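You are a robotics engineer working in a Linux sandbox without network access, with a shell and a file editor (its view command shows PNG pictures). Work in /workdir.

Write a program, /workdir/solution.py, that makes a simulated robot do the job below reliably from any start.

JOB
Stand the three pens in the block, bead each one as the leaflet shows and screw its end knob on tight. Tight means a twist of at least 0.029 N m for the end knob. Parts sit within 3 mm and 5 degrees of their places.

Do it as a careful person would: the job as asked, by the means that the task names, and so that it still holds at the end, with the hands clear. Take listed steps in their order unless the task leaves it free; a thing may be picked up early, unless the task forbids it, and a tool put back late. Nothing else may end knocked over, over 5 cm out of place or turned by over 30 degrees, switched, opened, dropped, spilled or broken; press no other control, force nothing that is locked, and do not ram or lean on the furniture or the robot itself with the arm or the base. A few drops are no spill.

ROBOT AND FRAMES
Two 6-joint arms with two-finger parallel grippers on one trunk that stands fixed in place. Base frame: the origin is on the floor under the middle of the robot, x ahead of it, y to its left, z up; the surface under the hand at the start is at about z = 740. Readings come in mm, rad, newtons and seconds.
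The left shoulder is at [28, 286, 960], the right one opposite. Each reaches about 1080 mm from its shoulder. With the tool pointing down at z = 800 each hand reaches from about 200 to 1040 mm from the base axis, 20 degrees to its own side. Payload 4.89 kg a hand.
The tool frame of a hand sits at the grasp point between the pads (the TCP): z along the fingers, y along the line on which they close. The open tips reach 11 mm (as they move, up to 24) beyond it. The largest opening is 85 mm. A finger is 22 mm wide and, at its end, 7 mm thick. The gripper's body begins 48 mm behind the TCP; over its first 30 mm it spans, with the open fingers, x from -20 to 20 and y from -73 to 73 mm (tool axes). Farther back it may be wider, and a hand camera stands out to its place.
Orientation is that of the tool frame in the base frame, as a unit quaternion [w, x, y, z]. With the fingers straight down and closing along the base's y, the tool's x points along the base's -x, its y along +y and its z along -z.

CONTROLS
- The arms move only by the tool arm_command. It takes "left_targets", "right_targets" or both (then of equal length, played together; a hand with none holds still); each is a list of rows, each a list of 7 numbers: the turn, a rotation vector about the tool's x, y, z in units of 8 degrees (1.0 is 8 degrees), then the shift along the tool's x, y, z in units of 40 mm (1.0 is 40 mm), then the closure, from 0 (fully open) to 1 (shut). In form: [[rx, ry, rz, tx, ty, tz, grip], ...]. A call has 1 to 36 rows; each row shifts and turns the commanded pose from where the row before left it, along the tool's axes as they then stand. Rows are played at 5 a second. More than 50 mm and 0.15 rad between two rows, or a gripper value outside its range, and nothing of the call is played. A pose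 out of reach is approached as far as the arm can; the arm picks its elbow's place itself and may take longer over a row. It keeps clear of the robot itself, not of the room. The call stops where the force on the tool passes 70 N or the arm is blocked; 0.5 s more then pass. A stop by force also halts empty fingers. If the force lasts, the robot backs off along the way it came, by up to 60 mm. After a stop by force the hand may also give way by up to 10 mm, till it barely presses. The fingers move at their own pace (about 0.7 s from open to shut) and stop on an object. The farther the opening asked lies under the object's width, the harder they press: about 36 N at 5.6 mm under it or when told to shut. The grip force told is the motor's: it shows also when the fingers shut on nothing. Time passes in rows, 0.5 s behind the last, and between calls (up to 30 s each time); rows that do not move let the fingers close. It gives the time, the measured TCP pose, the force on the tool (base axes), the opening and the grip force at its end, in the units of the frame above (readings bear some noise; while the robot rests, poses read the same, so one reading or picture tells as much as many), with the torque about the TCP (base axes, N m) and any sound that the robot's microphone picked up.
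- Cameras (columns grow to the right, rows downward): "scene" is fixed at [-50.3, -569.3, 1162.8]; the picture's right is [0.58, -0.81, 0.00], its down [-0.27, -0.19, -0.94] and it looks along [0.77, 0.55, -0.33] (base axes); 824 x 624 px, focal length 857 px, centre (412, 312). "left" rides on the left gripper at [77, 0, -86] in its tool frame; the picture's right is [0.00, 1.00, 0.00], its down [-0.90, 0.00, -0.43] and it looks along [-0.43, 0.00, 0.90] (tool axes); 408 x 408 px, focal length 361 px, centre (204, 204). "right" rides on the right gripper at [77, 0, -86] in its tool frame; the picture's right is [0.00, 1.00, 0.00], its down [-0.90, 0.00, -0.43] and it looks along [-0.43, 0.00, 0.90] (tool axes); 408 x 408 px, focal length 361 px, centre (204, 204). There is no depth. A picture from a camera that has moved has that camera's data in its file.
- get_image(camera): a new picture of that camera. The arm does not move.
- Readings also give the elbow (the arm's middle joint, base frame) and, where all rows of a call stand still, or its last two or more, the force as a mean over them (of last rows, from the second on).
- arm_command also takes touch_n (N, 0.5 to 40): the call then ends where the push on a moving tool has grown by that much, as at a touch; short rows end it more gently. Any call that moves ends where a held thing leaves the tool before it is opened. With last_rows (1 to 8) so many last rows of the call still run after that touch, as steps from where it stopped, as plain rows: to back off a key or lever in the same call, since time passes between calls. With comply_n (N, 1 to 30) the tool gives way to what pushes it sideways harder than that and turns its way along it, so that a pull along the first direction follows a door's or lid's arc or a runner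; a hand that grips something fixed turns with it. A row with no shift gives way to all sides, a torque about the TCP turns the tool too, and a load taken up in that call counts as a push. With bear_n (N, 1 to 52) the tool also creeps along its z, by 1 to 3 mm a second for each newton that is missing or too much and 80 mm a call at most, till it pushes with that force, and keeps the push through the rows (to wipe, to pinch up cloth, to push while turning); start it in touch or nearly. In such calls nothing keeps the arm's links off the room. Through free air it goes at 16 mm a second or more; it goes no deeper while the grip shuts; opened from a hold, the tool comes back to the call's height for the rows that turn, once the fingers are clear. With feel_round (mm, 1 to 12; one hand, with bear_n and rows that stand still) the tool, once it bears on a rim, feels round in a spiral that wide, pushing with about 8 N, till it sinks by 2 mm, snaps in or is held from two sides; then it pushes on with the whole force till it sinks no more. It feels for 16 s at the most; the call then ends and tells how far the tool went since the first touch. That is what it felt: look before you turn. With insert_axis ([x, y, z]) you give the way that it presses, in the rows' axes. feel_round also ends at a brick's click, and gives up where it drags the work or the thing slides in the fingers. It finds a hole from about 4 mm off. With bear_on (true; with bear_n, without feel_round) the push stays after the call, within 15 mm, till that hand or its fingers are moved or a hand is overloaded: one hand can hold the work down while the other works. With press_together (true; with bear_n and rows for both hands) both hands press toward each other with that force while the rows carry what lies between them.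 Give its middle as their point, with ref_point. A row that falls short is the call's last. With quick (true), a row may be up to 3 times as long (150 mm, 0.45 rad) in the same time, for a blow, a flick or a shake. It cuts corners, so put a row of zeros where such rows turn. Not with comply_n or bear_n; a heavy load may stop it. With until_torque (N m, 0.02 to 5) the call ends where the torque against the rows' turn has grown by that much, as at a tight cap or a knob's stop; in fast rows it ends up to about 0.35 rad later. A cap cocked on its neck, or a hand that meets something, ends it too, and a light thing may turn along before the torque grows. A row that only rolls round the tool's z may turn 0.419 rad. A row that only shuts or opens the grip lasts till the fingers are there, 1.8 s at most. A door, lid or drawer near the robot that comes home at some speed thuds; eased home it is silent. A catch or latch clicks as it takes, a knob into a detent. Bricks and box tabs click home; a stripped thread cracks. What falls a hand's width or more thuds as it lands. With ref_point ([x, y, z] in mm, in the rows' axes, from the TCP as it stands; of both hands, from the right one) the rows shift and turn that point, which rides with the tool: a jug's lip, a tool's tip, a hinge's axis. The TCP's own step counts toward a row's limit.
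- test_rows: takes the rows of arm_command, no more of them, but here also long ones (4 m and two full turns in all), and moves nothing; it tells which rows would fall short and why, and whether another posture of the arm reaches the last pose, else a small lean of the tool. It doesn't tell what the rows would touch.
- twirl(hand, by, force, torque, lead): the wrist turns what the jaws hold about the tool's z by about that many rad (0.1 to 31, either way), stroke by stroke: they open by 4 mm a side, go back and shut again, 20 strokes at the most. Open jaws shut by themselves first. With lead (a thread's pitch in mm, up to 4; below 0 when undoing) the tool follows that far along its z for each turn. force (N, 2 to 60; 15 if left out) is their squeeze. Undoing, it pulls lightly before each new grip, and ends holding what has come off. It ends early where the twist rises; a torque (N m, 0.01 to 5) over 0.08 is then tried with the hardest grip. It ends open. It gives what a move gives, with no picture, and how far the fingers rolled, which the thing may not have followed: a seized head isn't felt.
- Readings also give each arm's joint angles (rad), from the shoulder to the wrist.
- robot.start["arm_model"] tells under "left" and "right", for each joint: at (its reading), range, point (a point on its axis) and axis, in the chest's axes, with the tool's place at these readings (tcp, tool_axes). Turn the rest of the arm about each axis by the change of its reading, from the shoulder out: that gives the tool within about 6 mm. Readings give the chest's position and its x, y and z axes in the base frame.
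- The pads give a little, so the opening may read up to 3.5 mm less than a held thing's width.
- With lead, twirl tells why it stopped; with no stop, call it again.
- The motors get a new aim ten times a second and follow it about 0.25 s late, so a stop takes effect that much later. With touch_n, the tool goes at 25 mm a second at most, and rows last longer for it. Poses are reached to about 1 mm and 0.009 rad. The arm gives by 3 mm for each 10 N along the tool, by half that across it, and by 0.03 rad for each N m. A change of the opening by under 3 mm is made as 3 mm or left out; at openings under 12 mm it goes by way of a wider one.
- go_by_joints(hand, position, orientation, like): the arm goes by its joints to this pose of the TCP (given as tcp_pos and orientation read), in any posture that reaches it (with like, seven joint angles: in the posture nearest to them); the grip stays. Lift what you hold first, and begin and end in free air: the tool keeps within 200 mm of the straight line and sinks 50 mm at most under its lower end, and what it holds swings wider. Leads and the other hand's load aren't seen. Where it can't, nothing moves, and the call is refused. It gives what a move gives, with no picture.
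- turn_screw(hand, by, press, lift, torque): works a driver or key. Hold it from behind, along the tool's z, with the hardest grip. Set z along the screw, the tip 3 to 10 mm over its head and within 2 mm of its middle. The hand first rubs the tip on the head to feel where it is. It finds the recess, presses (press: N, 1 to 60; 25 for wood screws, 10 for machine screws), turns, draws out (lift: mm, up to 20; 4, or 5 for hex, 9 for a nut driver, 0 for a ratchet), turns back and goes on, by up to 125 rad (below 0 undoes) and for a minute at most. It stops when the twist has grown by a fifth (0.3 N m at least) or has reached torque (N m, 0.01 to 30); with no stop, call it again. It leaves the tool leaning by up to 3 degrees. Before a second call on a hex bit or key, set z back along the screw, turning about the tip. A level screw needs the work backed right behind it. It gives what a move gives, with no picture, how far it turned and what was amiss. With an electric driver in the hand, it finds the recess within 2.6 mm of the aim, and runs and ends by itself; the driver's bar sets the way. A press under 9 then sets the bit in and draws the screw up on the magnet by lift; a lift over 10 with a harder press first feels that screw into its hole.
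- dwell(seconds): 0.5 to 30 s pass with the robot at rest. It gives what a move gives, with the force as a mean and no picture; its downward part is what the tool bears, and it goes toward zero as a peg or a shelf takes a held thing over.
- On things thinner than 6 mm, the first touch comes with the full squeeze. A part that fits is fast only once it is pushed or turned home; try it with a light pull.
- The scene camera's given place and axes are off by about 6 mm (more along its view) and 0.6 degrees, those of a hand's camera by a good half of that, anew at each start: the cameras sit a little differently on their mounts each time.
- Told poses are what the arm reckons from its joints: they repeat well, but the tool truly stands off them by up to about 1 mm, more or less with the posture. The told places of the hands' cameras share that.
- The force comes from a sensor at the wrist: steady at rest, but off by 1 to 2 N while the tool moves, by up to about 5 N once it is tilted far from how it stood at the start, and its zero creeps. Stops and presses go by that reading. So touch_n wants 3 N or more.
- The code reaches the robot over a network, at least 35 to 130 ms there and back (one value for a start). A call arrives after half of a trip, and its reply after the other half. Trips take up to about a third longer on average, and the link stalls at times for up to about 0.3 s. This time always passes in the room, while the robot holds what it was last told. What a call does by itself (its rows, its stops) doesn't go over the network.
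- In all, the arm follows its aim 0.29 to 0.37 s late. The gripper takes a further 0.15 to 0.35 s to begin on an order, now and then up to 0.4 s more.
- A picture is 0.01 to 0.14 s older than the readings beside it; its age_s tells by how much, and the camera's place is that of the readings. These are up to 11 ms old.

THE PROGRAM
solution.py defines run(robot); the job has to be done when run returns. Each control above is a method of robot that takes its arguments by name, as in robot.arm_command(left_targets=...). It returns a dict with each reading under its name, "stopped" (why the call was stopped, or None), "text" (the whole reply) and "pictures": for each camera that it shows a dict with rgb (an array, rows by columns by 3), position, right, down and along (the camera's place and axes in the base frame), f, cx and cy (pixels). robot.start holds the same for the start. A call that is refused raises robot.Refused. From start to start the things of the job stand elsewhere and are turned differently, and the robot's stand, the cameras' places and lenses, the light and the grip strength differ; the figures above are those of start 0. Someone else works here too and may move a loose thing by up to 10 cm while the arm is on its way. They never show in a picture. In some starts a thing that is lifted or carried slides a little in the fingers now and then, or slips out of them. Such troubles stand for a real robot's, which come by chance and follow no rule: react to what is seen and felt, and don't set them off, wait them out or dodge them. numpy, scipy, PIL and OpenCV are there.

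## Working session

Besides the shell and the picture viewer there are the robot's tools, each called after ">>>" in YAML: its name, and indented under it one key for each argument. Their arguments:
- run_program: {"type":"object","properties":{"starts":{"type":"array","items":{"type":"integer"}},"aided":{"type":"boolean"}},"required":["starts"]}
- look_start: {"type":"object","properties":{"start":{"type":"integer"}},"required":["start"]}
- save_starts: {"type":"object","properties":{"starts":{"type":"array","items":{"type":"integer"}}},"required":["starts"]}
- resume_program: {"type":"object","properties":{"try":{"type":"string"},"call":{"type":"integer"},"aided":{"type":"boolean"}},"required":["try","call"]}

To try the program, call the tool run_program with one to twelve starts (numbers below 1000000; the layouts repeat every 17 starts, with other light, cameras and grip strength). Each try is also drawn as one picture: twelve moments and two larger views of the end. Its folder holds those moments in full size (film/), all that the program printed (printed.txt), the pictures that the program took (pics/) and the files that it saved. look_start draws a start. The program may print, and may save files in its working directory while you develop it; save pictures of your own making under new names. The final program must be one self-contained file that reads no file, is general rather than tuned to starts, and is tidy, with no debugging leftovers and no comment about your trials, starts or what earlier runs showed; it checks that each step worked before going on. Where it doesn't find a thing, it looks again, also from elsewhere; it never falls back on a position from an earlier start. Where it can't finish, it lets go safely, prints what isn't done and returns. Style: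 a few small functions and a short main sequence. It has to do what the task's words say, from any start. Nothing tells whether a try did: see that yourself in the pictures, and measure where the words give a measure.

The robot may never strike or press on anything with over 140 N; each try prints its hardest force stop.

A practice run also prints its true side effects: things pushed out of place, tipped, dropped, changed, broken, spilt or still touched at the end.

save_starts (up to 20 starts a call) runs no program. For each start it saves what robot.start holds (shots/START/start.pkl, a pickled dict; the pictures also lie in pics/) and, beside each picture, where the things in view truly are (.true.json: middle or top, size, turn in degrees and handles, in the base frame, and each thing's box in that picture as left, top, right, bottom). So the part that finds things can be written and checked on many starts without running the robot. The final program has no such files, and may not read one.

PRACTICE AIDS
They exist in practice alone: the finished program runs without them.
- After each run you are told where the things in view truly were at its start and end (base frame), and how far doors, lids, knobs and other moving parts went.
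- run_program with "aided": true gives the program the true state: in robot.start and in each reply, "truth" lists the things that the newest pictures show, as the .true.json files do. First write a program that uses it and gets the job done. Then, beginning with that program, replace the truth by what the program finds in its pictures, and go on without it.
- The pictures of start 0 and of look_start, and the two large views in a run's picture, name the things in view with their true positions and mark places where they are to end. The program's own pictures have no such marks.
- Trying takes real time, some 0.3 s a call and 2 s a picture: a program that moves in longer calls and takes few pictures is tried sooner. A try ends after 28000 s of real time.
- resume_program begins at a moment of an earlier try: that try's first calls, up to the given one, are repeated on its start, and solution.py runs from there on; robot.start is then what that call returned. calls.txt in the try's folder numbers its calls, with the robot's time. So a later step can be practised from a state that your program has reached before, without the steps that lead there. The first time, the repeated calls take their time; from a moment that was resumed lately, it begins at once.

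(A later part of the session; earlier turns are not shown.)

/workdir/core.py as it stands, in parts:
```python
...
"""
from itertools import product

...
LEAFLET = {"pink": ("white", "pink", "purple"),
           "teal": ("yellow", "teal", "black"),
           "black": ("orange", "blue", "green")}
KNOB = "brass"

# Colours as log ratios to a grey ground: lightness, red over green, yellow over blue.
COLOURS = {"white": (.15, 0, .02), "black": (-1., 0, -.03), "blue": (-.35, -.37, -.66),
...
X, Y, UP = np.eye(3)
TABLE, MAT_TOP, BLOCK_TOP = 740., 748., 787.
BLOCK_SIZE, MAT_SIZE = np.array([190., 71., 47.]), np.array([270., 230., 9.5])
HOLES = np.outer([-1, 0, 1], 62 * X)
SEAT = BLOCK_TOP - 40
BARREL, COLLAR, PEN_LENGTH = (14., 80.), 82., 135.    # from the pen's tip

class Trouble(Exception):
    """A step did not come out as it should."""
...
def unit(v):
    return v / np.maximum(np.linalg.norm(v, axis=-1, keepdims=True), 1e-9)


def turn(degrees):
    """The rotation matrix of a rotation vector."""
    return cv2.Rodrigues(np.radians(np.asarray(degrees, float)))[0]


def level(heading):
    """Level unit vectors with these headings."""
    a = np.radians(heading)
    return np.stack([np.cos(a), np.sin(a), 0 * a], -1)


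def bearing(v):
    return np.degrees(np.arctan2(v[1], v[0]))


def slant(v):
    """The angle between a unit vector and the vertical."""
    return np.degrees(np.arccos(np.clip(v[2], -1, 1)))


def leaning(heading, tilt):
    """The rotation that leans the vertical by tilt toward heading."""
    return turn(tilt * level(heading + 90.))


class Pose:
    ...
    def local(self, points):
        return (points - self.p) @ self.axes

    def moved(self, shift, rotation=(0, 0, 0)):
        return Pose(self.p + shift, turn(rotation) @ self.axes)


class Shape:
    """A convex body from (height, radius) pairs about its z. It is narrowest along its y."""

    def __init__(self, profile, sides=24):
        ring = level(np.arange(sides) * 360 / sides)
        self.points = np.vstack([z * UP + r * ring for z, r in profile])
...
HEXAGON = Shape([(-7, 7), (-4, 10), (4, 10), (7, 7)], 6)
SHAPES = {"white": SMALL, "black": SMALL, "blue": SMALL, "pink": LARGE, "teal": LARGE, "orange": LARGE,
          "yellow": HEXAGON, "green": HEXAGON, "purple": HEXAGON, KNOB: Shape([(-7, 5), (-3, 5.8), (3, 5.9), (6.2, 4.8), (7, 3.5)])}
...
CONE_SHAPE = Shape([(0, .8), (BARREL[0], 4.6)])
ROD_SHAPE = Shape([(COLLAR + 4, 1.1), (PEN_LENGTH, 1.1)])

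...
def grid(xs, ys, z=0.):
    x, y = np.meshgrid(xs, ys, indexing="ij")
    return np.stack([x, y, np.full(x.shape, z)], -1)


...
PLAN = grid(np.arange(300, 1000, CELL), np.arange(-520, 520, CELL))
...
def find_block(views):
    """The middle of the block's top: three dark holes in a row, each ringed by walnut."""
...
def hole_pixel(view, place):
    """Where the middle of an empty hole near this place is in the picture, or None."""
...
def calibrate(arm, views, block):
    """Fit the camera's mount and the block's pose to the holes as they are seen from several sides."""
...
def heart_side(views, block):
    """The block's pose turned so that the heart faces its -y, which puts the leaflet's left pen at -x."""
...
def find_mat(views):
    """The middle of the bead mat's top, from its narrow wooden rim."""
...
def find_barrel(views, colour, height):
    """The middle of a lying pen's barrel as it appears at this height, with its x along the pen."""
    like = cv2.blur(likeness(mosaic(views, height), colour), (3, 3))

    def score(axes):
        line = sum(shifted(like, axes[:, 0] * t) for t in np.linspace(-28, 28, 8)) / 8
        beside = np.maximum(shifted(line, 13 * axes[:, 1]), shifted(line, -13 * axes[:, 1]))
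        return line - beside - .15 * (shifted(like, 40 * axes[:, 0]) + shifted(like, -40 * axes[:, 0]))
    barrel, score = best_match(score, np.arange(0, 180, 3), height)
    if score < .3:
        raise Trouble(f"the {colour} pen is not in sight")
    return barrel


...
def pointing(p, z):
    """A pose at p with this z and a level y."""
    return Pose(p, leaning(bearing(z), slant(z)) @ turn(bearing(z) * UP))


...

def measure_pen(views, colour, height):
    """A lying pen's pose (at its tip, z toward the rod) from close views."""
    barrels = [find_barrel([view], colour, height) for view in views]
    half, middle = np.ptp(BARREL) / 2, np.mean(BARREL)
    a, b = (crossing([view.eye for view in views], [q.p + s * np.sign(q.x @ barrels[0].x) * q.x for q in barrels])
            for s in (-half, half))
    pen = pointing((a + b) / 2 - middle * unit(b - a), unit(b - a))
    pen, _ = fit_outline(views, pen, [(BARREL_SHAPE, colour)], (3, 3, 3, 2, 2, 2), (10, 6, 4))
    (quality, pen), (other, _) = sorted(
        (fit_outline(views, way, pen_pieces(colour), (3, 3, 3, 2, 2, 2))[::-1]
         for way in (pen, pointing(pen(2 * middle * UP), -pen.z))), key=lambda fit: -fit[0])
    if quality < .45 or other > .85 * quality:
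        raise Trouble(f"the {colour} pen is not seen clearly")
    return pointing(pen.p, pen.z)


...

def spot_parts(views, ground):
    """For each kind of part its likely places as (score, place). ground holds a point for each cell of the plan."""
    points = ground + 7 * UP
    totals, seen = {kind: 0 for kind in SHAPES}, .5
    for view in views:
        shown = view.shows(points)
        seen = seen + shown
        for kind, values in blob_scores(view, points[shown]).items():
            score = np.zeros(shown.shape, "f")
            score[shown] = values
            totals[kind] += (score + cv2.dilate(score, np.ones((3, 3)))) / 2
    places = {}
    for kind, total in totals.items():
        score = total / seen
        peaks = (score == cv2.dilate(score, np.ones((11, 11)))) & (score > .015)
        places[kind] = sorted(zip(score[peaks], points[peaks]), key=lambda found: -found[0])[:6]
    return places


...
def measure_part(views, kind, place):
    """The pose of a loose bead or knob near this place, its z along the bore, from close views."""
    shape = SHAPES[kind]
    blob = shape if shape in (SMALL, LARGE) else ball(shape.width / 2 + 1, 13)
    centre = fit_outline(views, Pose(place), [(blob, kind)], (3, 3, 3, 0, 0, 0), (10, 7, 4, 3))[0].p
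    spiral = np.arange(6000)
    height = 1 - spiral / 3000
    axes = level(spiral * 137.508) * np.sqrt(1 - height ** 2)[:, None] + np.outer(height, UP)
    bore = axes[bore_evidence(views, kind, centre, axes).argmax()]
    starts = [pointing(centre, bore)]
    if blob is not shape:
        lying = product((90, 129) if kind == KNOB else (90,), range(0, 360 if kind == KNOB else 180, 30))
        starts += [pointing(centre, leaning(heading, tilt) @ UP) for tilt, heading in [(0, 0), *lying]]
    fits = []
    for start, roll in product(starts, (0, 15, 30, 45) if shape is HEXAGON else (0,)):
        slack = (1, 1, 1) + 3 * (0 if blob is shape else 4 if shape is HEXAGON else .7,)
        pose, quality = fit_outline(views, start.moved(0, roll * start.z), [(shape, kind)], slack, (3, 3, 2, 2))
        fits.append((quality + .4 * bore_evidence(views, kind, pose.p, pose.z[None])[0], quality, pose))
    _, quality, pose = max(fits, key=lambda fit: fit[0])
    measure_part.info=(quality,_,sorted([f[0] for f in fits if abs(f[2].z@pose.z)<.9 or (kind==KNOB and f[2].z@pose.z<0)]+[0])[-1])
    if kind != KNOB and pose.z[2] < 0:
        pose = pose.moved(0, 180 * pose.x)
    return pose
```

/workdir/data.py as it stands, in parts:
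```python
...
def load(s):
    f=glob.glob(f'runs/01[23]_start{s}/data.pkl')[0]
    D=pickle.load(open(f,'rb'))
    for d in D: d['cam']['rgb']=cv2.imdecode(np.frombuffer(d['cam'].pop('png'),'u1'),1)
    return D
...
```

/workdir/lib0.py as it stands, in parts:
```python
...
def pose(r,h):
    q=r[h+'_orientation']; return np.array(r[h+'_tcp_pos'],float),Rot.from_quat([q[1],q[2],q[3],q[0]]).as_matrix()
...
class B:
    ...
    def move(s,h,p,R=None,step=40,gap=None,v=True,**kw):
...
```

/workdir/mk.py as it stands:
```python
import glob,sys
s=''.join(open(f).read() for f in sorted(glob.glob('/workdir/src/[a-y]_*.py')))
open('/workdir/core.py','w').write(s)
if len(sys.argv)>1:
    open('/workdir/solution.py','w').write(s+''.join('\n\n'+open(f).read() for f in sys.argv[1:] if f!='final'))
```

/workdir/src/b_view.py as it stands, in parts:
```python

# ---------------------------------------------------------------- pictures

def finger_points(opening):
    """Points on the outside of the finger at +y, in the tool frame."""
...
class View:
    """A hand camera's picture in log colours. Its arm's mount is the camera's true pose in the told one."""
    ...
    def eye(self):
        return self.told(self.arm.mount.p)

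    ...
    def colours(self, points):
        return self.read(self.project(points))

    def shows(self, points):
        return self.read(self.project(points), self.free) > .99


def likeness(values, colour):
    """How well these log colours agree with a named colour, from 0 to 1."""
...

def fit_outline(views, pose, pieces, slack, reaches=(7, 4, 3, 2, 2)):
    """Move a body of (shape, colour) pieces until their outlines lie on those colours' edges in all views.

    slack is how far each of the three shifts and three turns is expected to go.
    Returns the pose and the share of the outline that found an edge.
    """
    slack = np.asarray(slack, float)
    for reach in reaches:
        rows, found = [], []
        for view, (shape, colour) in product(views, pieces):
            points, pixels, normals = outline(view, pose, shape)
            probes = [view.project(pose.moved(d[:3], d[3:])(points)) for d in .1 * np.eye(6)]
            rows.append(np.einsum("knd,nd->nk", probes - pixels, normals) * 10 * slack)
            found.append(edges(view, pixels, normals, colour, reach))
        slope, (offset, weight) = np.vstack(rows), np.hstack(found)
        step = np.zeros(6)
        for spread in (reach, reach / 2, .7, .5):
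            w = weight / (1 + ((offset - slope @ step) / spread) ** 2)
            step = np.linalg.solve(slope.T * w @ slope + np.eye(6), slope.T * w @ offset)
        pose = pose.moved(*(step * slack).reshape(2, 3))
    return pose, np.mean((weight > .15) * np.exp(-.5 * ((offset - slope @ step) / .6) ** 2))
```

```bash
cd /workdir && python - <<'E'
p='src/b_view.py'; s=open(p).read()
s=s.replace("def fit_outline(views, pose, pieces, slack, reaches=(7, 4, 3, 2, 2)):","def fit_outline(views, pose, pieces, slack, reaches=(7, 4, 3, 2, 2), axes=np.eye(3)):")
s=s.replace("slack is how far each of the three shifts and three turns is expected to go.","slack is how far it is expected to shift along and turn about each of the axes.")
s=s.replace('''    slack = np.asarray(slack, float)
''','''    moves = np.kron(np.eye(2), axes.T) * np.array(slack)[:, None]
''')
s=s.replace("for d in .1 * np.eye(6)]","for d in moves / 20]").replace("normals) * 10 * slack)","normals) * 20)").replace("pose.moved(*(step * slack).reshape(2, 3))","pose.moved(*(step @ moves).reshape(2, 3))")
open(p,'w').write(s)
p='src/c_find.py'; s=open(p).read()
s=s.replace('''    measure_part.info=(quality,_,sorted([f[0] for f in fits if abs(f[2].z@pose.z)<.9 or (kind==KNOB and f[2].z@pose.z<0)]+[0])[-1])
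''','''    if quality < .45:
        raise Trouble(f"the {kind} part is not where it seemed to be")
''')
s+='''

def measure_rod(views, seat, covered):
    """The pose of the pen that stands at this seat, from the rod above the height that beads cover."""
    def shine(points):
        sides = [[likeness(view.colours(points + d * view.told.x), KNOB) for d in (0, -2.6, 2.6)] for view in views]
        return np.mean([middle - (left + right) / 2 for middle, left, right in sides], 0)
    axes = unit(grid(*2 * [np.arange(-8, 8.1, .4)], PEN_LENGTH).reshape(-1, 3))
    bare = np.linspace(max(covered + 2, PEN_LENGTH - 25), PEN_LENGTH - 1, 8)
    axis = axes[shine(seat + axes[:, None] * bare[:, None]).mean(1).argmax()]
    rod = Shape([(covered, ROD_RADIUS), (PEN_LENGTH, ROD_RADIUS)])
    pen, quality = fit_outline(views, pointing(seat, axis), [(rod, KNOB)], (.3, .3, .7, .4, .4, 0), (3, 2, 2))
    within, beyond = (shine(pen(np.outer(heights, UP))).mean() for heights in (bare, PEN_LENGTH + np.arange(7, 12)))
    if quality < .3 or within < .1 or beyond > .6 * within:
        raise Trouble("no pen is seen seated in the hole")
    return pen
'''
open(p,'w').write(s)
p='src/a_base.py'; s=open(p).read()
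s=s.replace("ROD_SHAPE = Shape([(COLLAR + 4, 1.1), (PEN_LENGTH, 1.1)])","ROD_RADIUS = 1.1\nROD_SHAPE = Shape([(COLLAR + 4, ROD_RADIUS), (PEN_LENGTH, ROD_RADIUS)])")
s=s.replace("from itertools import product","from collections import namedtuple\nfrom itertools import combinations, product")
s=s.replace('''        return Pose(self.p + shift, turn(rotation) @ self.axes)
''','''        return Pose(self.p + shift, turn(rotation) @ self.axes)

    def __matmul__(self, other):
        return Pose(self(other.p), self.axes @ other.axes)

    def inverse(self):
        return Pose(self.local(np.zeros(3)), self.axes.T)
''')
s=s.replace('''def level(heading):''','''def rotation_vector(axes):
    return Rotation.from_matrix(axes).as_rotvec(degrees=True)


def level(heading):''')
open(p,'w').write(s)
E
cat > src/d_arm.py <<'E'


# ---------------------------------------------------------------- the arms

WIDE = 85.                                       # the fingers' largest opening
TIP = 24.                                        # how far the nearly shut fingers reach beyond the TCP
EYE, SIGHT = np.array([77., 0, -86]), np.array([-.43, 0, .903])    # the hand camera, in the tool frame
Load = namedtuple("Load", "kind pose")           # a held part or pen ("pink pen"), its pose in the tool frame
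Posture = namedtuple("Posture", "reachable spin links")


def attitude(spin, tilt=0.):
    """Tool axes: the camera faces the heading spin, and the fingers lean that way by tilt."""
    return leaning(spin, -tilt) @ turn(spin * UP) @ np.diag([-1., 1, -1])


def box_points(*spans):
    """Points about 12 mm apart on the faces of a box given by its three spans."""
    points = np.array(list(product(*(np.linspace(a, b, int((b - a) / 12) + 2) for a, b in spans))))
    return points[np.isclose(points[..., None], np.array(spans)).any((1, 2))]


# The gripper's body, the box on its back, the camera and the wrist, each 3 mm oversize.
HAND = np.vstack([box_points((-23, 23), (-70, 70), (-88, -48)), box_points((-60, -33), (-21, 21), (-128, -82)),
                  box_points((61, 103), (-17, 17), (-123, -80)),
                  Shape([(z, 41 if z > -150 else 50) for z in range(-290, -80, 18)], 16).points])


class Arm:
    def __init__(self, robot, name, side):
        self.robot, self.name, self.side = robot, name, side
        self.shoulder = np.array([60., 420. * side, 960.])
        self.home = Pose((330, 540 * side, 1060), attitude(0))
        self.mount = Pose((0, 0, 0))
        self.block = None                        # the block as this arm's own camera places it
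        self.opening, self.load = WIDE, None
        self.note(robot.start)
        self.aim = self.pose

    def note(self, reply):
        w, *xyz = reply[f"{self.name}_orientation"]
        self.pose = Pose(reply[f"{self.name}_tcp_pos"], Rotation.from_quat([*xyz, w]).as_matrix())
        self.gap, self.twist = reply[f"{self.name}_finger_gap"], reply[f"{self.name}_ft_torque"][2]

    def outward(self, place):
        """The heading of the arm's plane when its wrist is over this place. The wrist rolls 170 either way from it."""
        d = place - self.shoulder
        return bearing(d) + self.side * np.degrees(np.arcsin(min(1, 134 / np.hypot(*d[:2]))))

    def posture(self, tool):
        """Whether the arm reaches a tool pose, about what spin the wrist's roll gives it, and the links as rods."""
        wrist = tool.p - 242 * tool.z
        heading = self.outward(wrist)
        out, across = level(heading), level(heading + 90)
        knuckle = unit(np.cross(tool.z, across))
        roll = np.degrees(np.arctan2(-tool.y @ knuckle, -tool.x @ knuckle))
        forearm_end = wrist - 100 * knuckle + 127 * self.side * across
        u, v = (forearm_end - self.shoulder) @ out, forearm_end[2] - self.shoulder[2]
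        span = np.hypot(u, v)
        rise = np.arctan2(v, u) + np.arccos(np.clip((425 ** 2 + span ** 2 - 392 ** 2) / (850 * span), -1, 1))
        elbow = self.shoulder + 425 * (np.cos(rise) * out + np.sin(rise) * UP)
        links = [(elbow - 150 * self.side * across, elbow, 65), (elbow, forearm_end, 45),
                 (forearm_end, wrist - 100 * knuckle, 48), (wrist - 120 * knuckle, wrist, 48),
                 (wrist - 20 * tool.z, tool(-105 * UP), 42), (tool(EYE - 14 * UP), tool(-100 * UP), 26)]
        return Posture(250 < span < 808 and abs(roll) < 160 and abs(tool.z @ across) < .93, heading - roll, links)

    def reaches(self, tool):
        return self.posture(tool).reachable

    def line(self, start, end, step=45.):
        """The poses of a straight move that keeps to the wrist's range of roll."""
        ends = []
        for tool in (start, end):
            lean = unit(np.cross(tool.z, UP)) * slant(-tool.z)
            spin, near = bearing(-turn(-lean) @ tool.x), self.posture(tool).spin
            ends.append(np.r_[tool.p, lean, near + (spin - near + 180) % 360 - 180])
        d = ends[1] - ends[0]
        count = int(max(np.linalg.norm(d[:3]) / step, (np.linalg.norm(d[3:6]) + abs(d[6])) / 8)) + 1
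        return [Pose(q[:3], turn(q[3:6]) @ attitude(q[6])) for q in np.linspace(*ends, count + 1)[1:]]

    def play(self, path, **options):
        """Move through these poses. Tells whether a touch or twist that the options ask for ended the move."""
        rows = [[*rotation_vector(a.axes.T @ b.axes) / 8, *a.local(b.p) / 40, 1 - self.opening / WIDE]
                for a, b in zip([self.aim] + path, path)]
        for first in range(0, len(rows), 36):
            targets = {f"{self.name}_targets": np.array(rows[first:first + 36]).tolist()}
            reply = self.robot.arm_command(**targets, **options)
            self.note(reply)
            if reply["stopped"]:
                break
        miss = self.pose.p - path[-1].p
        if reply["stopped"] or np.linalg.norm(miss) > 4:
            self.aim = self.pose
            if not (options and reply["stopped"]):
                raise Trouble(f"the {self.name} arm did not get there: {reply['stopped'] or 'it fell short'}")
        else:
            self.aim = path[-1].moved(.3 * miss, .3 * rotation_vector(self.pose.axes @ path[-1].axes.T))
        return bool(reply["stopped"])

    def go(self, tool):
        self.play(self.line(self.aim, tool))

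    def feel(self, tool, step=2.):
        """Creep to a pose. Tells whether a touch ended the move early."""
        return self.play(self.line(self.aim, tool, step), touch_n=3)

    def lift(self, height):
        self.go(self.aim.moved(height * UP))

    def grip(self, opening):
        self.opening = opening
        self.note(self.robot.arm_command(**{f"{self.name}_targets": [6 * [0.] + [1 - opening / WIDE]]}))

    def release(self, opening):
        self.grip(opening)
        self.load = None

    def snap(self):
        return View(self.robot.get_image(camera=self.name)["pictures"][self.name], self)


def arms_apart(first, second):
    """The least gap between two postures' links."""
    a, b = (np.array([(*p, radius) for start, end, radius in posture.links for p in np.linspace(start, end, 12)])
            for posture in (first, second))
    return (np.linalg.norm(a[:, None, :3] - b[:, :3], axis=2) - a[:, None, 3] - b[:, 3]).min()


# ---------------------------------------------------------------- what stands where

def box_distance(points, pose, low, high):
    q = pose.local(points)
    q = np.maximum(np.array(low) - q, q - np.array(high))
    return np.linalg.norm(np.maximum(q, 0), axis=-1) + np.minimum(q.max(-1), 0)


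def stack_height(beads):
    """How far above the pen's tip these beads end."""
    return COLLAR + sum(SHAPES[kind].height for kind in beads)


class Scene:
    """What is known of the table, and moves that keep clear of it."""

    def __init__(self, robot):
        self.arms = [Arm(robot, "left", 1), Arm(robot, "right", -1)]
        self.block = self.mat = None
        self.back = np.inf                       # beyond this x the leaflet leans back
        self.cradles = []                        # the poses of the pens as they lay in the rack
        self.lying = {}                          # pen colour: pose
        self.standing = {}                       # pen colour: what is on it so far
        self.loose = {kind: [] for kind in SHAPES}    # likely places as (score, place), the best first

    def other(self, arm):
        return self.arms[arm is self.arms[0]]

    def seat(self, colour, arm=None):
        """Where this pen's tip stands in the block."""
        return (arm and arm.block or self.block)(HOLES[list(LEAFLET).index(colour)] - DEPTH * UP)

    def left_over(self, kind):
        """How many parts of a kind still lie loose."""
        taken = [part for parts in self.standing.values() for part in parts]
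        taken += [arm.load.kind for arm in self.arms if arm.load]
        return (len(LEAFLET) if kind == KNOB else 1) - taken.count(kind)

    def ground(self, points, margin=0.):
        """The height of the table, mat or block under these points, each grown by the margin."""
        def within(pose, size):
            return (abs(pose.local(points)[..., :2]) < size[:2] / 2 + margin).all(-1)
        return np.select([within(self.block, BLOCK_SIZE), within(self.mat, MAT_SIZE - 10 - 4 * margin),
                          within(self.mat, MAT_SIZE)], [BLOCK_TOP, MAT_TOP, TABLE + MAT_SIZE[2]], TABLE)

    def room(self, points, but=None, fixed=False):
        """How far each point is from the things on the table, but for the one lying at a given place."""
        gaps = [box_distance(points, self.block, BLOCK_SIZE * (-.5, -.5, -1), BLOCK_SIZE * (.5, .5, 0)),
                (self.back - points[..., 0]) * .94 + (points[..., 2] - TABLE) * .34]
        gaps += [box_distance(points, pen, (low, -27, near), (20, 27, far))
                 for pen in self.cradles for low, near, far in ((15, 0, 101), (-3, 17, 25), (-3, 72, 80))]
        for pen in self.lying.values():
            if but is None or np.linalg.norm(pen.p - but) > 15:
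                gaps.append(box_distance(points, pen, 5 * UP, PEN_LENGTH * UP) - 6)
        for colour in self.standing:
            gaps.append(box_distance(points, Pose(self.seat(colour)), 0 * UP, (PEN_LENGTH - 3) * UP) - 13)
        for kind in [] if fixed else SHAPES:
            gaps += [np.linalg.norm(points - place, axis=-1) - SHAPES[kind].width / 2 - 2.5
                     for _, place in self.loose[kind][:self.left_over(kind)]
                     if but is None or np.linalg.norm(place - but) > 9]
        return np.min(gaps, 0)

    def clearance(self, tool, opening, but=None, load=None):
        """The hand's least gap to the things on the table, and its least height over the ground."""
        finger = finger_points(opening)
        points = [HAND, finger, finger * (1, -1, 1)]
        if load and load.kind not in SHAPES:
            points.append(load.pose(np.outer(np.arange(0, PEN_LENGTH + 1, 5), UP)))
        points = tool(np.vstack(points))
        return self.room(points, but).min(), (points[:, 2] - self.ground(points, 2)).min()

    def overhead(self, arm, tool):
        """The pose right above this one in which the hand and its load pass over the pens."""
        hang = TIP + 3 if slant(-tool.z) < 25 and not (arm.load and arm.load.kind not in SHAPES) else 70
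        return tool.moved(max(0, SEAT + PEN_LENGTH + 15 + hang - tool.p[2]) * UP)

    def can_visit(self, arm, tool):
        return arm.reaches(tool) and arm.reaches(self.overhead(arm, tool))

    def travel(self, arm, tool):
        """Bring a hand to a pose: straight if that way is clear, else over the pens."""
        path = arm.line(arm.aim, tool, 12)
        if self.mat is None or all(min(self.clearance(q, arm.opening, load=arm.load)) > 6 for q in path):
            return arm.go(tool)
        stops = [arm.aim, self.overhead(arm, arm.aim), self.overhead(arm, tool), tool]
        arm.play([q for a, b in zip(stops, stops[1:]) for q in arm.line(a, b)])

    def park(self, arm):
        if np.linalg.norm(arm.aim.p - arm.home.p) > 10:
            arm.go(self.overhead(arm, arm.aim))
            arm.go(arm.home)

    def call(self, arm):
        """Make way for this arm."""
        self.park(self.other(arm))
        return arm

    def viewpoint(self, arm, target, spin, distance, tilt=0):
        """A clear pose from which the camera faces the target, as (cost, pose), or None."""
        for more, lean in sorted(product((0, 40, 80, 130), (0, 12, 24, 36, 48)), key=lambda m: m[0] + 3 * m[1]):
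            axes = leaning(bearing(target - arm.shoulder), -lean) @ attitude(spin, tilt)
            tool = Pose(target - axes @ (EYE + (distance + more) * SIGHT), axes)
            sight = target + np.outer(np.arange(30, 120, 8), unit(tool(EYE) - target))
            if (self.can_visit(arm, tool) and (self.ground(sight, 7) < sight[:, 2]).all()
                    and min(self.clearance(tool, arm.opening, load=arm.load)) > 5):
                return more + 3 * lean, tool

    def look_around(self, arm, target, distance):
        """Three pictures of a place from sides as far apart as may be."""
        spins = arm.outward(target) + np.arange(-150, 151, 30)
        options = [(spin, *found) for spin in spins if (found := self.viewpoint(arm, target, spin, distance))]
        if len(options) < 3:
            raise Trouble(f"the {arm.name} hand can't get a look at {np.round(target)}")
        best = min(combinations(options, 3), key=lambda three: sum(
            cost + 25 * abs(spin - arm.outward(target)) / 150 for spin, cost, _ in three) / 400
            + np.linalg.norm(sum(level(spin) for spin, _, _ in three)))
        views = []
        for _, _, tool in best:
            self.travel(arm, tool)
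            views.append(arm.snap())
        return views

    def notice(self, views):
        """Bring the likely places of loose parts up to date where these pictures show the table."""
        ground = PLAN + self.ground(PLAN)[..., None] * UP
        for kind, found in spot_parts(views, ground, self.room(ground + 8 * UP, fixed=True) > 5).items():
            def shown(place):
                return sum(view.shows(place + 12 * level(np.arange(0, 360, 90))).all() for view in views) > 1
            kept = [old for old in self.loose[kind]
                    if not shown(old[1]) and all(np.linalg.norm(old[1] - new[1]) > 15 for new in found)]
            self.loose[kind] = sorted(kept + found, key=lambda entry: -entry[0])

    def forget(self, kind, place):
        self.loose[kind] = [entry for entry in self.loose[kind] if np.linalg.norm(entry[1] - place) > 12]

    def remember(self, kind, place):
        self.forget(kind, place)
        self.loose[kind].insert(0, (1., place))
E
cat > src/e_job.py <<'E'


# ---------------------------------------------------------------- getting one's bearings

def overview(scene, round_):
    """Pictures of the whole table from high up; each round takes them from other places."""
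    views, swing = [], (0, 1, -1)[round_ % 3]
    for arm, columns in zip(scene.arms, ((290, 50), (-300, -90))):
        scene.call(arm).release(WIDE)
        for y, (x, tilt) in zip(np.repeat(columns, 2), ((520, -20), (750, -5), (750, -5), (520, -20))):
            axes = attitude(30 * swing, tilt)
            scene.travel(arm, Pose((x, y + 50 * swing, TABLE + 5) - axes @ (EYE + 400 * SIGHT), axes))
            views.append(arm.snap())
    return views


def study_block(scene, arm, earlier):
    """Look at the block from all round, to learn the camera's mount and just where the holes are."""
    views = []
    scene.call(arm)
    outward = arm.outward(scene.block.p)
    first = outward - 150 + (bearing(scene.block.y) - outward + 150) % 45
    for k, spin in enumerate(np.arange(first, outward + 150, 45)):
        if found := scene.viewpoint(arm, scene.block.p, spin, 215, tilt=(12, -12)[k % 2]):
            scene.travel(arm, found[1])
            views.append(arm.snap())
    own = views + [view for view in earlier if view.arm is arm]
    arm.block = calibrate(arm, own, calibrate(arm, own, scene.block))
    return views


def find_lying_pens(scene, views):
    for colour in LEAFLET.keys() - scene.standing.keys():
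        barrel = find_barrel(views, colour, TABLE + 15)
        scene.lying[colour] = pointing(barrel.p - PEN_LENGTH / 2 * barrel.x, barrel.x)


def get_bearings(scene, round_):
    """Find the block, the mat, the pens and the loose parts."""
    views = overview(scene, round_)
    scene.block, scene.mat = find_block(views), find_mat(views)
    corners = np.array(list(product((-.5, .5), repeat=3)))
    scene.back = max(scene.block(corners * BLOCK_SIZE)[:, 0].max(), scene.mat(corners * MAT_SIZE)[:, 0].max()) + 25
    close = [view for arm in scene.arms[::-1] for view in study_block(scene, arm, views)]
    for arm in scene.arms:
        scene.block = arm.block = heart_side(views + close, arm.block)
    scene.mat = find_mat(views)
    for colour in LEAFLET:
        scene.lying[colour] = sight_pen(views, colour)
    scene.cradles = [pen.moved((TABLE + 21 - pen.p[2]) * UP) for pen in scene.lying.values()]
    scene.notice(views)


def look_again(scene, round_):
    """After a mishap: see anew where the loose things lie."""
    views = overview(scene, round_)
    for colour in LEAFLET.keys() - scene.standing.keys():
        scene.lying[colour] = sight_pen(views, colour)
    scene.notice(views)


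# ---------------------------------------------------------------- pens

PEN_GRASP = 54.                                  # from the tip
PEN_OPENING = 28.


def pen_placement(scene, arm, colour, held):
    """The best tool pose in which a pen held like this stands in its hole, as (cost, pose), or None."""
    options = []
    for short, spin in product((4, 10, 16), range(0, 360, 15)):
        tool = Pose(scene.seat(colour, arm) + short * UP, turn(spin * UP)) @ held.inverse()
        if scene.can_visit(arm, tool):
            room, height = scene.clearance(tool, PEN_OPENING, but=scene.lying[colour].p)
            if room > 2 and height > 2:
                options.append((short + abs(arm.posture(tool).spin - arm.outward(tool.p)) / 20, tool))
    return min(options, key=lambda option: option[0], default=None)


def pen_grasp(scene, arm, colour):
    """A grasp of the lying pen, slanted toward its tip, from which the hand can also stand it up."""
    pen = scene.lying[colour]
    for tilt, flip in product((30, 20, 40), (0, 180)):
        axes = turn((slant(pen.z) - 90) * pen.y) @ attitude(bearing(pen.z), -tilt) @ turn(flip * UP)
        tool = Pose(pen(PEN_GRASP * UP) - 17 * axes[:, 2], axes)
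        shortfall = max(0, 1 - scene.clearance(tool, PEN_OPENING)[1])
        tool = tool.moved(shortfall * UP)
        if (shortfall < 8.5 and scene.can_visit(arm, tool) and scene.clearance(tool, PEN_OPENING, but=pen.p)[0] > 0
                and pen_placement(scene, arm, colour, tool.inverse() @ pen)):
            return tool


def take(scene, arm, kind, pose, tool, opening, width):
    """Take the thing that lies at this pose with the given grasp, and lift it."""
    scene.travel(arm, tool.moved(30 * UP))
    arm.grip(opening)
    if arm.feel(tool, 4) and arm.pose.p[2] > tool.p[2] + 2.5:
        raise Trouble(f"the fingers touched something on the way to the {kind}")
    arm.grip(0)
    held = arm.pose.inverse() @ pose
    arm.load = Load(kind, Pose(held.p * (1, 0, 1) if kind in SHAPES else held.p, held.axes))
    if not width - 2.5 < arm.gap < width + 4:
        arm.release(opening)
        raise Trouble(f"the fingers did not close on the {kind}")
    arm.lift(30)


def stand_pen(scene, colour):
    for arm in sorted(scene.arms, key=lambda arm: np.linalg.norm(scene.lying[colour].p - arm.shoulder)):
        middle = scene.lying[colour](np.mean(BARREL) * UP)
        scene.call(arm).release(WIDE)
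        pen = scene.lying[colour] = measure_pen(scene.look_around(arm, middle, 220), colour, middle[2])
        if tool := pen_grasp(scene, arm, colour):
            break
    else:
        raise Trouble(f"neither hand can take the {colour} pen")
    take(scene, arm, f"{colour} pen", pen, tool, PEN_OPENING, 10)
    _, tool = pen_placement(scene, arm, colour, arm.load.pose)
    del scene.lying[colour]
    above = tool.moved(DEPTH * UP + 8 * UP)
    scene.travel(arm, above)
    view = arm.snap()
    check_grip(arm, view)
    if (pixel := hole_pixel(view, scene.seat(colour, arm) + DEPTH * UP)) is None:
        raise Trouble(f"the hole for the {colour} pen is not where it was")
    if arm.feel(tool, 3) and (arm.pose @ arm.load.pose).p[2] > BLOCK_TOP - BARREL[0] - 8:
        raise Trouble(f"the {colour} pen does not go into its hole")
    arm.release(18)
    arm.grip(PEN_OPENING)
    arm.go(scene.overhead(arm, arm.aim))
    scene.standing[colour] = []
    find_rod(scene, arm, colour)


def find_rod(scene, arm, colour):
    seat = scene.seat(colour, arm)
    views = scene.look_around(arm, seat + PEN_LENGTH * UP, 146)
    return measure_rod(views, seat, stack_height(scene.standing[colour])), views[-1]


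def check_grip(arm, view):
    pass


# ---------------------------------------------------------------- beads and knobs

def open_width(kind):
    return SHAPES[kind].width + 12


def righting_tilt(kind, held):
    """The hand's tilt that brings a part held like this nearest to upright, and how far it then still leans."""
    tilts = np.arange(-58, 37, 2.)
    upward = -np.sin(np.radians(tilts)) * held.z[0] - np.cos(np.radians(tilts)) * held.z[2]
    upward = upward if kind == KNOB else abs(upward)
    return tilts[upward.argmax()], np.degrees(np.arccos(min(1, upward.max())))


def part_grasp(scene, arm, kind, part):
    """The best grasp of a loose part from straight above, or None."""
    shape, options = SHAPES[kind], []
    upright = slant(part.z) < 25
    bottom = part(shape.points)[:, 2].min()
    first = bearing(part.x) if upright else bearing(part.z)
    for spin, offset in product(np.arange(0, 360, 15), (0, 3, -3, 6, -6)):
        axes = attitude(first + spin)
        tool = Pose(part.p + offset * axes[:, 0] + (bottom + TIP + 1.5 - part.p[2]) * UP, axes)
        if not scene.can_visit(arm, tool):
            continue
        room, height = scene.clearance(tool, open_width(kind), but=part.p)
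        if room < 0 or height < -1.5:
            continue
        tool = tool.moved(max(0, 1.2 - height) * UP)
        cost = max(0, 8 - room) + max(0, 1.2 - height) + abs(arm.posture(tool).spin - arm.outward(tool.p) - 100) / 200
        if upright:
            cost += 3 * abs(offset) + 8 * (shape is HEXAGON and spin % 60 != 0)
        else:
            tilt, leaning_still = righting_tilt(kind, tool.inverse() @ part)
            cost += leaning_still + 2 * abs(offset + 6 * np.sign(tilt))
        options.append((cost, tool))
    return min(options, key=lambda option: option[0], default=(0, None))[1]


def set_down(scene, arm, taker):
    """Put the held part on a free spot of the mat within the taker's reach, as upright as the hand can turn it."""
    kind, held = arm.load
    spots = scene.mat(grid(*(np.linspace(-1, 1, 11) * (size / 2 - 28) for size in MAT_SIZE[:2]), 8).reshape(-1, 3))
    spots = [spot for spot in spots[np.argsort(-scene.room(spots))]
             if scene.can_visit(taker, Pose(spot + 25 * unit(spot - taker.shoulder), attitude(0)))][:30]
    for share, spot, spin in product((1, .8, .5, 0), spots, (0, 45, -45, 90, -90, 135, -135)):
        axes = attitude(arm.outward(spot) + spin, share * righting_tilt(kind, held)[0])
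        tool = Pose(spot - axes @ held.p, axes)
        if scene.can_visit(arm, tool) and scene.clearance(tool, open_width(kind))[0] > 2:
            break
    else:
        raise Trouble(f"there is no free spot for the {kind} part")
    lowest = min(spot[2] - MAT_TOP - 7, scene.clearance(tool, arm.gap)[1])
    scene.travel(arm, tool.moved((20 - lowest) * UP))
    arm.go(tool.moved((5 - lowest) * UP))
    arm.feel(tool.moved((-4 - lowest) * UP), 1)
    arm.lift(1)
    arm.release(open_width(kind))
    arm.lift(30)
    scene.remember(kind, spot)


def nearest_arm(scene, place, wanted):
    """The wanted arm if it can work at this place, else the other."""
    reach = Pose(place + 15 * unit(place - wanted.shoulder), attitude(wanted.outward(place)))
    return wanted if scene.can_visit(wanted, reach) else scene.other(wanted)


def locate(scene, kind, wanted):
    """Find a loose part of this kind at close range; returns the arm that saw it and its pose."""
    for _ in range(4):
        if not scene.loose[kind]:
            break
        place = scene.loose[kind][0][1]
        arm = scene.call(nearest_arm(scene, place, wanted))
        arm.release(WIDE)
        views = scene.look_around(arm, place, 170)
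        scene.notice(views)
        place = min([place + 50 * UP] + [p for _, p in scene.loose[kind]], key=lambda p: np.linalg.norm(p - place))
        try:
            part = measure_part(views, kind, place)
        except Trouble:
            scene.forget(kind, place)
        else:
            scene.remember(kind, part.p)
            return arm, part
    raise Trouble(f"no loose {kind} part is found")


def fetch(scene, worker, kind):
    """Get an upright part into the worker's hand, first standing it up or handing it over where that is needed."""
    for turn_ in range(7):
        arm, part = locate(scene, kind, worker)
        if not (tool := part_grasp(scene, arm, kind, part)):
            arm = scene.call(scene.other(arm))
            if not (tool := part_grasp(scene, arm, kind, part)):
                raise Trouble(f"there is no room to take the {kind} part")
        take(scene, arm, kind, part, tool, open_width(kind), SHAPES[kind].width)
        scene.forget(kind, part.p)
        if arm is worker and slant(part.z) < 5 + turn_ and abs(arm.load.pose.p[0]) < 2:
            return
        set_down(scene, arm, worker)
    raise Trouble(f"the {kind} part will not stand upright")


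def put_on_rod(scene, arm, colour, depth):
    """Lower the held part over the rod until that many mm of the rod are in it."""
    kind = arm.load.kind
    for nudge in ((0, 0, 0), (0, 0, 0), (1, 0, 0), (-1, 0, 0), (0, 1, 0), (0, -1, 0), (2, 0, 0), (-2, 0, 0)):
        pen, view = find_rod(scene, arm, colour)
        check_grip(arm, view)
        mouth = arm.load.pose.p + SHAPES[kind].height / 2 * UP + np.array(nudge) * (.7 if kind == KNOB else 1.4)
        axes = attitude(arm.outward(pen.p) + 140)
        start, end = (Pose(pen((PEN_LENGTH + d) * UP) - axes @ mouth, axes) for d in (4, -depth))
        arm.go(start.moved(6 * UP))
        arm.go(start)
        arm.feel(end, 1.5)
        if arm.pose.p[2] < end.p[2] + depth / 2:
            return
        arm.lift(12)
    raise Trouble(f"the {kind} part does not go onto the {colour} pen")


def worker_for(scene, colour):
    right = scene.arms[1]
    return nearest_arm(scene, scene.seat(colour) + PEN_LENGTH * UP, right)


def thread_bead(scene, colour, kind):
    arm = worker_for(scene, colour)
    below = stack_height(scene.standing[colour])
    fetch(scene, arm, kind)
    put_on_rod(scene, arm, colour, 16)
    arm.release(open_width(kind))
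    arm.go(scene.overhead(arm, arm.aim))
    scene.standing[colour].append(kind)


def barrel_holds(scene, worker, colour):
    """Poses in which the other hand can hold the pen by its barrel, the roomiest first."""
    helper, options = scene.other(worker), []
    seat = scene.seat(colour, helper)
    turning = [worker.posture(Pose(seat + 155 * UP, attitude(spin))) for spin in range(0, 360, 45)]
    for side, skew in product((90, -90), (0, 8, -8, 16, -16)):
        axes = attitude(bearing(scene.block.x) + side + skew, 56)
        tool = Pose(seat + 59 * UP - 17 * axes[:, 2], axes)
        if scene.can_visit(helper, tool) and helper.reaches(tool.moved(-70 * tool.z)):
            apart = min(arms_apart(helper.posture(tool), posture) for posture in turning)
            if apart > 5:
                options.append((min(apart, 25) - abs(skew) / 3, tool))
    return [tool for _, tool in sorted(options, key=lambda option: -option[0])]


def tighten(arm):
    """Turn the held knob stroke by stroke until it is tight."""
    for _ in range(16):
        start = arm.aim
        stroke = [start.moved(0, -angle * UP) for angle in np.arange(20, 281, 20)]
        stopped = arm.play(stroke, until_torque=.06)
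        turned = arm.aim
        held = arm.twist
        arm.grip(22)
        if stopped and abs(held - arm.twist) > 1.6 * TIGHT:
            return
        back = start.p + 0 * UP
        spin = arm.posture(start).spin - arm.posture(turned).spin
        arm.play([Pose(back, turned.moved(0, angle * UP).axes) for angle in np.linspace(0, spin, int(spin / 20) + 2)[1:]])
        arm.grip(0)
    raise Trouble("the knob does not come tight")


def screw_knob(scene, colour):
    worker = worker_for(scene, colour)
    if not barrel_holds(scene, worker, colour):
        worker = scene.other(worker)
    helper, hold = scene.other(worker), barrel_holds(scene, worker, colour)[0]
    fetch(scene, worker, KNOB)
    put_on_rod(scene, worker, colour, 5)
    knob = (worker.pose @ worker.load.pose).p
    worker.go(worker.aim.moved((scene.seat(colour, worker) - knob) * (1, 1, 0)))
    helper.grip(30)
    scene.travel(helper, hold.moved(-70 * hold.z))
    helper.go(hold)
    helper.grip(0)
    tighten(worker)
    worker.load = None
    scene.standing[colour].append(KNOB)
    helper.grip(30)
    helper.go(hold.moved(-70 * hold.z))
    scene.park(helper)
    worker.go(scene.overhead(worker, worker.aim))


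def run(robot):
    scene = Scene(robot)
    get_bearings(scene, 0)
    for colour in LEAFLET:
        stand_pen(scene, colour)
    for layer, colour in product(range(3), LEAFLET):
        thread_bead(scene, colour, LEAFLET[colour][layer])
    for colour in LEAFLET:
        screw_knob(scene, colour)
    for arm in scene.arms:
        scene.park(arm)
E
python - <<'E'
p='/workdir/src/a_base.py'; s=open(p).read()
s=s.replace("SEAT = BLOCK_TOP - 40\n","DEPTH = 40.\nSEAT = BLOCK_TOP - DEPTH\n").replace('KNOB = "brass"\n','KNOB = "brass"\nTIGHT = .029                                     # N m\n')
open(p,'w').write(s)
p='/workdir/src/c_find.py'; s=open(p).read()
s=s.replace("def spot_parts(views, ground):","def spot_parts(views, ground, possible):").replace("shown = view.shows(points)\n","shown = view.shows(points) & possible\n")
s=s.replace('''def measure_pen(views, colour, height):
    """A lying pen's pose (at its tip, z toward the rod) from close views."""
''','''def sight_pen(views, colour):
    """A lying pen's rough pose (at its tip, z toward the rod) from high views."""
    barrel = find_barrel(views, colour, TABLE + 18)
    rod = np.outer(np.arange(COLLAR + 20, PEN_LENGTH - 5, 2), UP)
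    ways = [pointing(barrel.p - np.mean(BARREL) * z, z) for z in (barrel.x, -barrel.x)]

    def shine(pen):
        return sum(np.median([likeness(view.colours(pen(rod + d * Y)), KNOB) for d in range(-6, 7)], 1).max()
                   for view in views if view.shows(pen(rod)).all())
    return max(ways, key=shine)


def measure_pen(views, colour, height):
    """A lying pen's pose from close views."""
''')
open(p,'w').write(s)
p='/workdir/src/e_job.py'; s=open(p).read()
a=s.index("def find_lying_pens"); b=s.index("def get_bearings"); s=s[:a]+s[b:]
open(p,'w').write(s)
E
cat > dev.py <<'E'
# ---- development hooks
import pickle, functools, traceback, time
_S=dict(n=0,truth={},log=[],clock=0,scene=None,calls=0)
def _fmt(x):
    if isinstance(x,Pose): return f"P({np.round(x.p,1).tolist()} sl{slant(x.z):.1f} b{bearing(x.z):.0f})"
    if isinstance(x,Arm): return x.name[0].upper()
    if isinstance(x,np.ndarray): return str(np.round(x,1).tolist()) if x.size<7 else '[..]'
    if isinstance(x,(tuple,list)): return '('+','.join(_fmt(y) for y in x[:4] if not isinstance(y,View))+')'
    if isinstance(x,(float,np.floating)): return f'{x:.2f}'
    if isinstance(x,(Scene,View)): return ''
    return str(x)
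def _truth(p):
    T=_S['truth'].get('last')
    if not T: return ''
    t=min(T,key=lambda t:np.linalg.norm(np.array(t['centre'])-p))
    return f" true {t['name']} d{np.round(p-t['centre'],1).tolist()} T{t['tilt']}"
def _wrap(name,before=False):
    f=globals()[name]
    @functools.wraps(f)
    def g(*a,**k):
        if before: print(f"[{_S['calls']} t{_S['clock']:.0f} pic{_S['n']}] {name}",' '.join(map(_fmt,a)))
        try: r=f(*a,**k)
        except Trouble as e:
            print(f"  [{_S['calls']} pic{_S['n']}] !{name}: {e}"); raise
        if not before:
            x=_truth(r.p) if name=='measure_part' else _truth(r(67.5*UP)) if name in('measure_pen','measure_rod') else ''
            if name=='measure_rod': x=' top '+_fmt(r(135*UP))+x
            print(f"  [pic{_S['n']}] {name} {_fmt(r)} q{_S.get('q',0):.2f}{x}")
        return r
    globals()[name]=g
_fo=fit_outline
def fit_outline(*a,**k):
    r=_fo(*a,**k); _S['q']=r[1]; return r
for _n in('stand_pen','thread_bead','screw_knob','set_down','look_again','take','tighten','put_on_rod','recover'):
    if _n in globals(): _wrap(_n,True)
for _n in('measure_part','measure_pen','measure_rod','find_block','find_mat','calibrate','heart_side','sight_pen','check_grip'): _wrap(_n)
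class _Robot:
    def __init__(s,r): s.r=r; s.start=r.start; s.Refused=r.Refused; s.last=r.start
    def get_image(s,camera):
        r=s.r.get_image(camera=camera); _S['calls']+=1; _S['n']+=1
        if 'truth' in r: _S['truth']['last']=r['truth']
        c=dict(r['pictures'][camera]); c['png']=cv2.imencode('.png',c.pop('rgb'))[1].tobytes()
        arm=[a for a in _S['scene'].arms if a.name==camera][0]
        _S['log'].append(dict(cam=c,hand=camera,tag=_S['n'],truth=r.get('truth'),mount=(arm.mount.p,arm.mount.axes),load=arm.load and (arm.load.kind,arm.load.pose.p,arm.load.pose.axes),
            read={k:v for k,v in s.last.items() if k not in('pictures','truth','text')}))
        return r
    def _call(s,name,**k):
        r=getattr(s.r,name)(**k); _S['calls']+=1; _S['clock']=r['clock']; s.last=r
        h='left' if 'left_targets' in k else 'right'
        extra=[l[:150] for l in r['text'].split('\n') if l and not l.startswith(('left','right','clock','chest'))]
        if extra or set(k)-{'left_targets','right_targets'} or _S.get('loud'):
            print(f"    <{_S['calls']}> {h[0]} {r[h+'_tcp_pos']} F{r[h+'_ft_force']} Tz{r[h+'_ft_torque'][2]} g{r[h+'_finger_gap']}",*extra)
        return r
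    def arm_command(s,**k): return s._call('arm_command',**k)
    def dwell(s,**k): return s._call('dwell',**k)
_init=Scene.__init__
def _si(s,robot): _init(s,robot); _S['scene']=s
Scene.__init__=_si
_tg=tighten
def tighten(*a,**k):
    _S['loud']=1
    try: return _tg(*a,**k)
    finally: _S['loud']=0
_run=run
def run(robot):
    t=time.process_time()
    try: _run(_Robot(robot))
    except Exception: traceback.print_exc(limit=-4,file=__import__('sys').stdout)
    pickle.dump(_S['log'],open('data.pkl','wb'))
    print('end: clock',_S['clock'],'calls',_S['calls'],'pics',_S['n'],'cpu %.0f'%(time.process_time()-t))
E
python mk.py dev.py && python -c "import solution" && wc -l core.py
```

```text
1114 core.py
```

>>> run_program:
  starts: [0]
  aided: true

```text
start 0: the program ran to its end; ended at 36 s after 23 calls; force stops 0; side effects: none; picture: runs/014_start0/film.png
truly, at the start (base frame, mm): pen block middle [653.0, -18.0, 763.0], turned 166.0 degrees; beadable pen middle [674.0, 267.0, 761.0], turned -95.0 degrees; small bead middle [631.0, -261.0, 755.0], turned -70.0 degrees; large bead middle [495.0, -174.0, 757.0], turned 115.0 degrees; hexagon bead middle [581.0, -282.0, 755.0], turned 91.0 degrees; beadable pen middle [669.0, 214.0, 761.0], turned -95.0 degrees; hexagon bead middle [651.0, -120.0, 755.0], turned -128.0 degrees; large bead middle [581.0, -222.0, 757.0], turned 91.0 degrees; small bead middle [495.0, -213.0, 755.0], turned -108.0 degrees; beadable pen middle [679.0, 319.0, 761.0], turned -95.0 degrees; large bead middle [516.0, -273.0, 757.0], turned 33.0 degrees; small bead middle [567.0, -90.0, 748.0], turned 106.0 degrees; hexagon bead middle [494.0, -128.0, 755.0], turned -160.0 degrees; end knob middle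 [460.0, -163.0, 755.0], turned 91.0 degrees; end knob middle [461.0, -223.0, 755.0], turned 91.0 degrees; end knob middle [461.0, -283.0, 755.0], turned 91.0 degrees
truly, at the end (base frame, mm): pen block middle [653.0, -18.0, 763.0], turned 166.0 degrees; beadable pen middle [674.0, 267.0, 761.0], turned -95.0 degrees; small bead middle [631.0, -261.0, 755.0], turned -70.0 degrees; large bead middle [495.0, -174.0, 757.0], turned 115.0 degrees; hexagon bead middle [581.0, -282.0, 755.0], turned 91.0 degrees; beadable pen middle [669.0, 214.0, 761.0], turned -95.0 degrees; hexagon bead middle [651.0, -120.0, 755.0], turned -128.0 degrees; large bead middle [581.0, -222.0, 757.0], turned 91.0 degrees; small bead middle [495.0, -213.0, 755.0], turned -108.0 degrees; beadable pen middle [679.0, 319.0, 761.0], turned -95.0 degrees; large bead middle [516.0, -273.0, 757.0], turned 33.0 degrees; small bead middle [567.0, -90.0, 748.0], turned 106.0 degrees; hexagon bead middle [494.0, -128.0, 755.0], turned -160.0 degrees; end knob middle [460.0, -163.0, 755.0], turned 91.0 degrees; end knob middle [461.0, -223.0, 755.0], turned 91.0 degrees; end knob middle [461.0, -283.0, 755.0], turned 91.0 degrees
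  [pic8] find_block P([652.0, -20.0, 787.0] sl0.0 b0) q0.00
  [pic8] find_mat P([554.0, -224.0, 748.0] sl0.0 b0) q0.00
Traceback (most recent call last):
  File "solution.py", line 797, in study_block
    scene.travel(arm, found[1])
    ~~~~~~~~~~~~^^^^^^^^^^^^^^^
  File "solution.py", line 718, in travel
    return arm.go(tool)
           ~~~~~~^^^^^^
  File "solution.py", line 607, in go
    self.play(self.line(self.aim, tool))
    ~~~~~~~~~^^^^^^^^^^^^^^^^^^^^^^^^^^^
  File "solution.py", line 601, in play
    raise Trouble(f"the {self.name} arm did not get there: {reply['stopped'] or 'it fell short'}")
<run_path>.Trouble: the right arm did not get there: it fell short
end: clock 36.0 calls 23 pics 8 cpu 1
```

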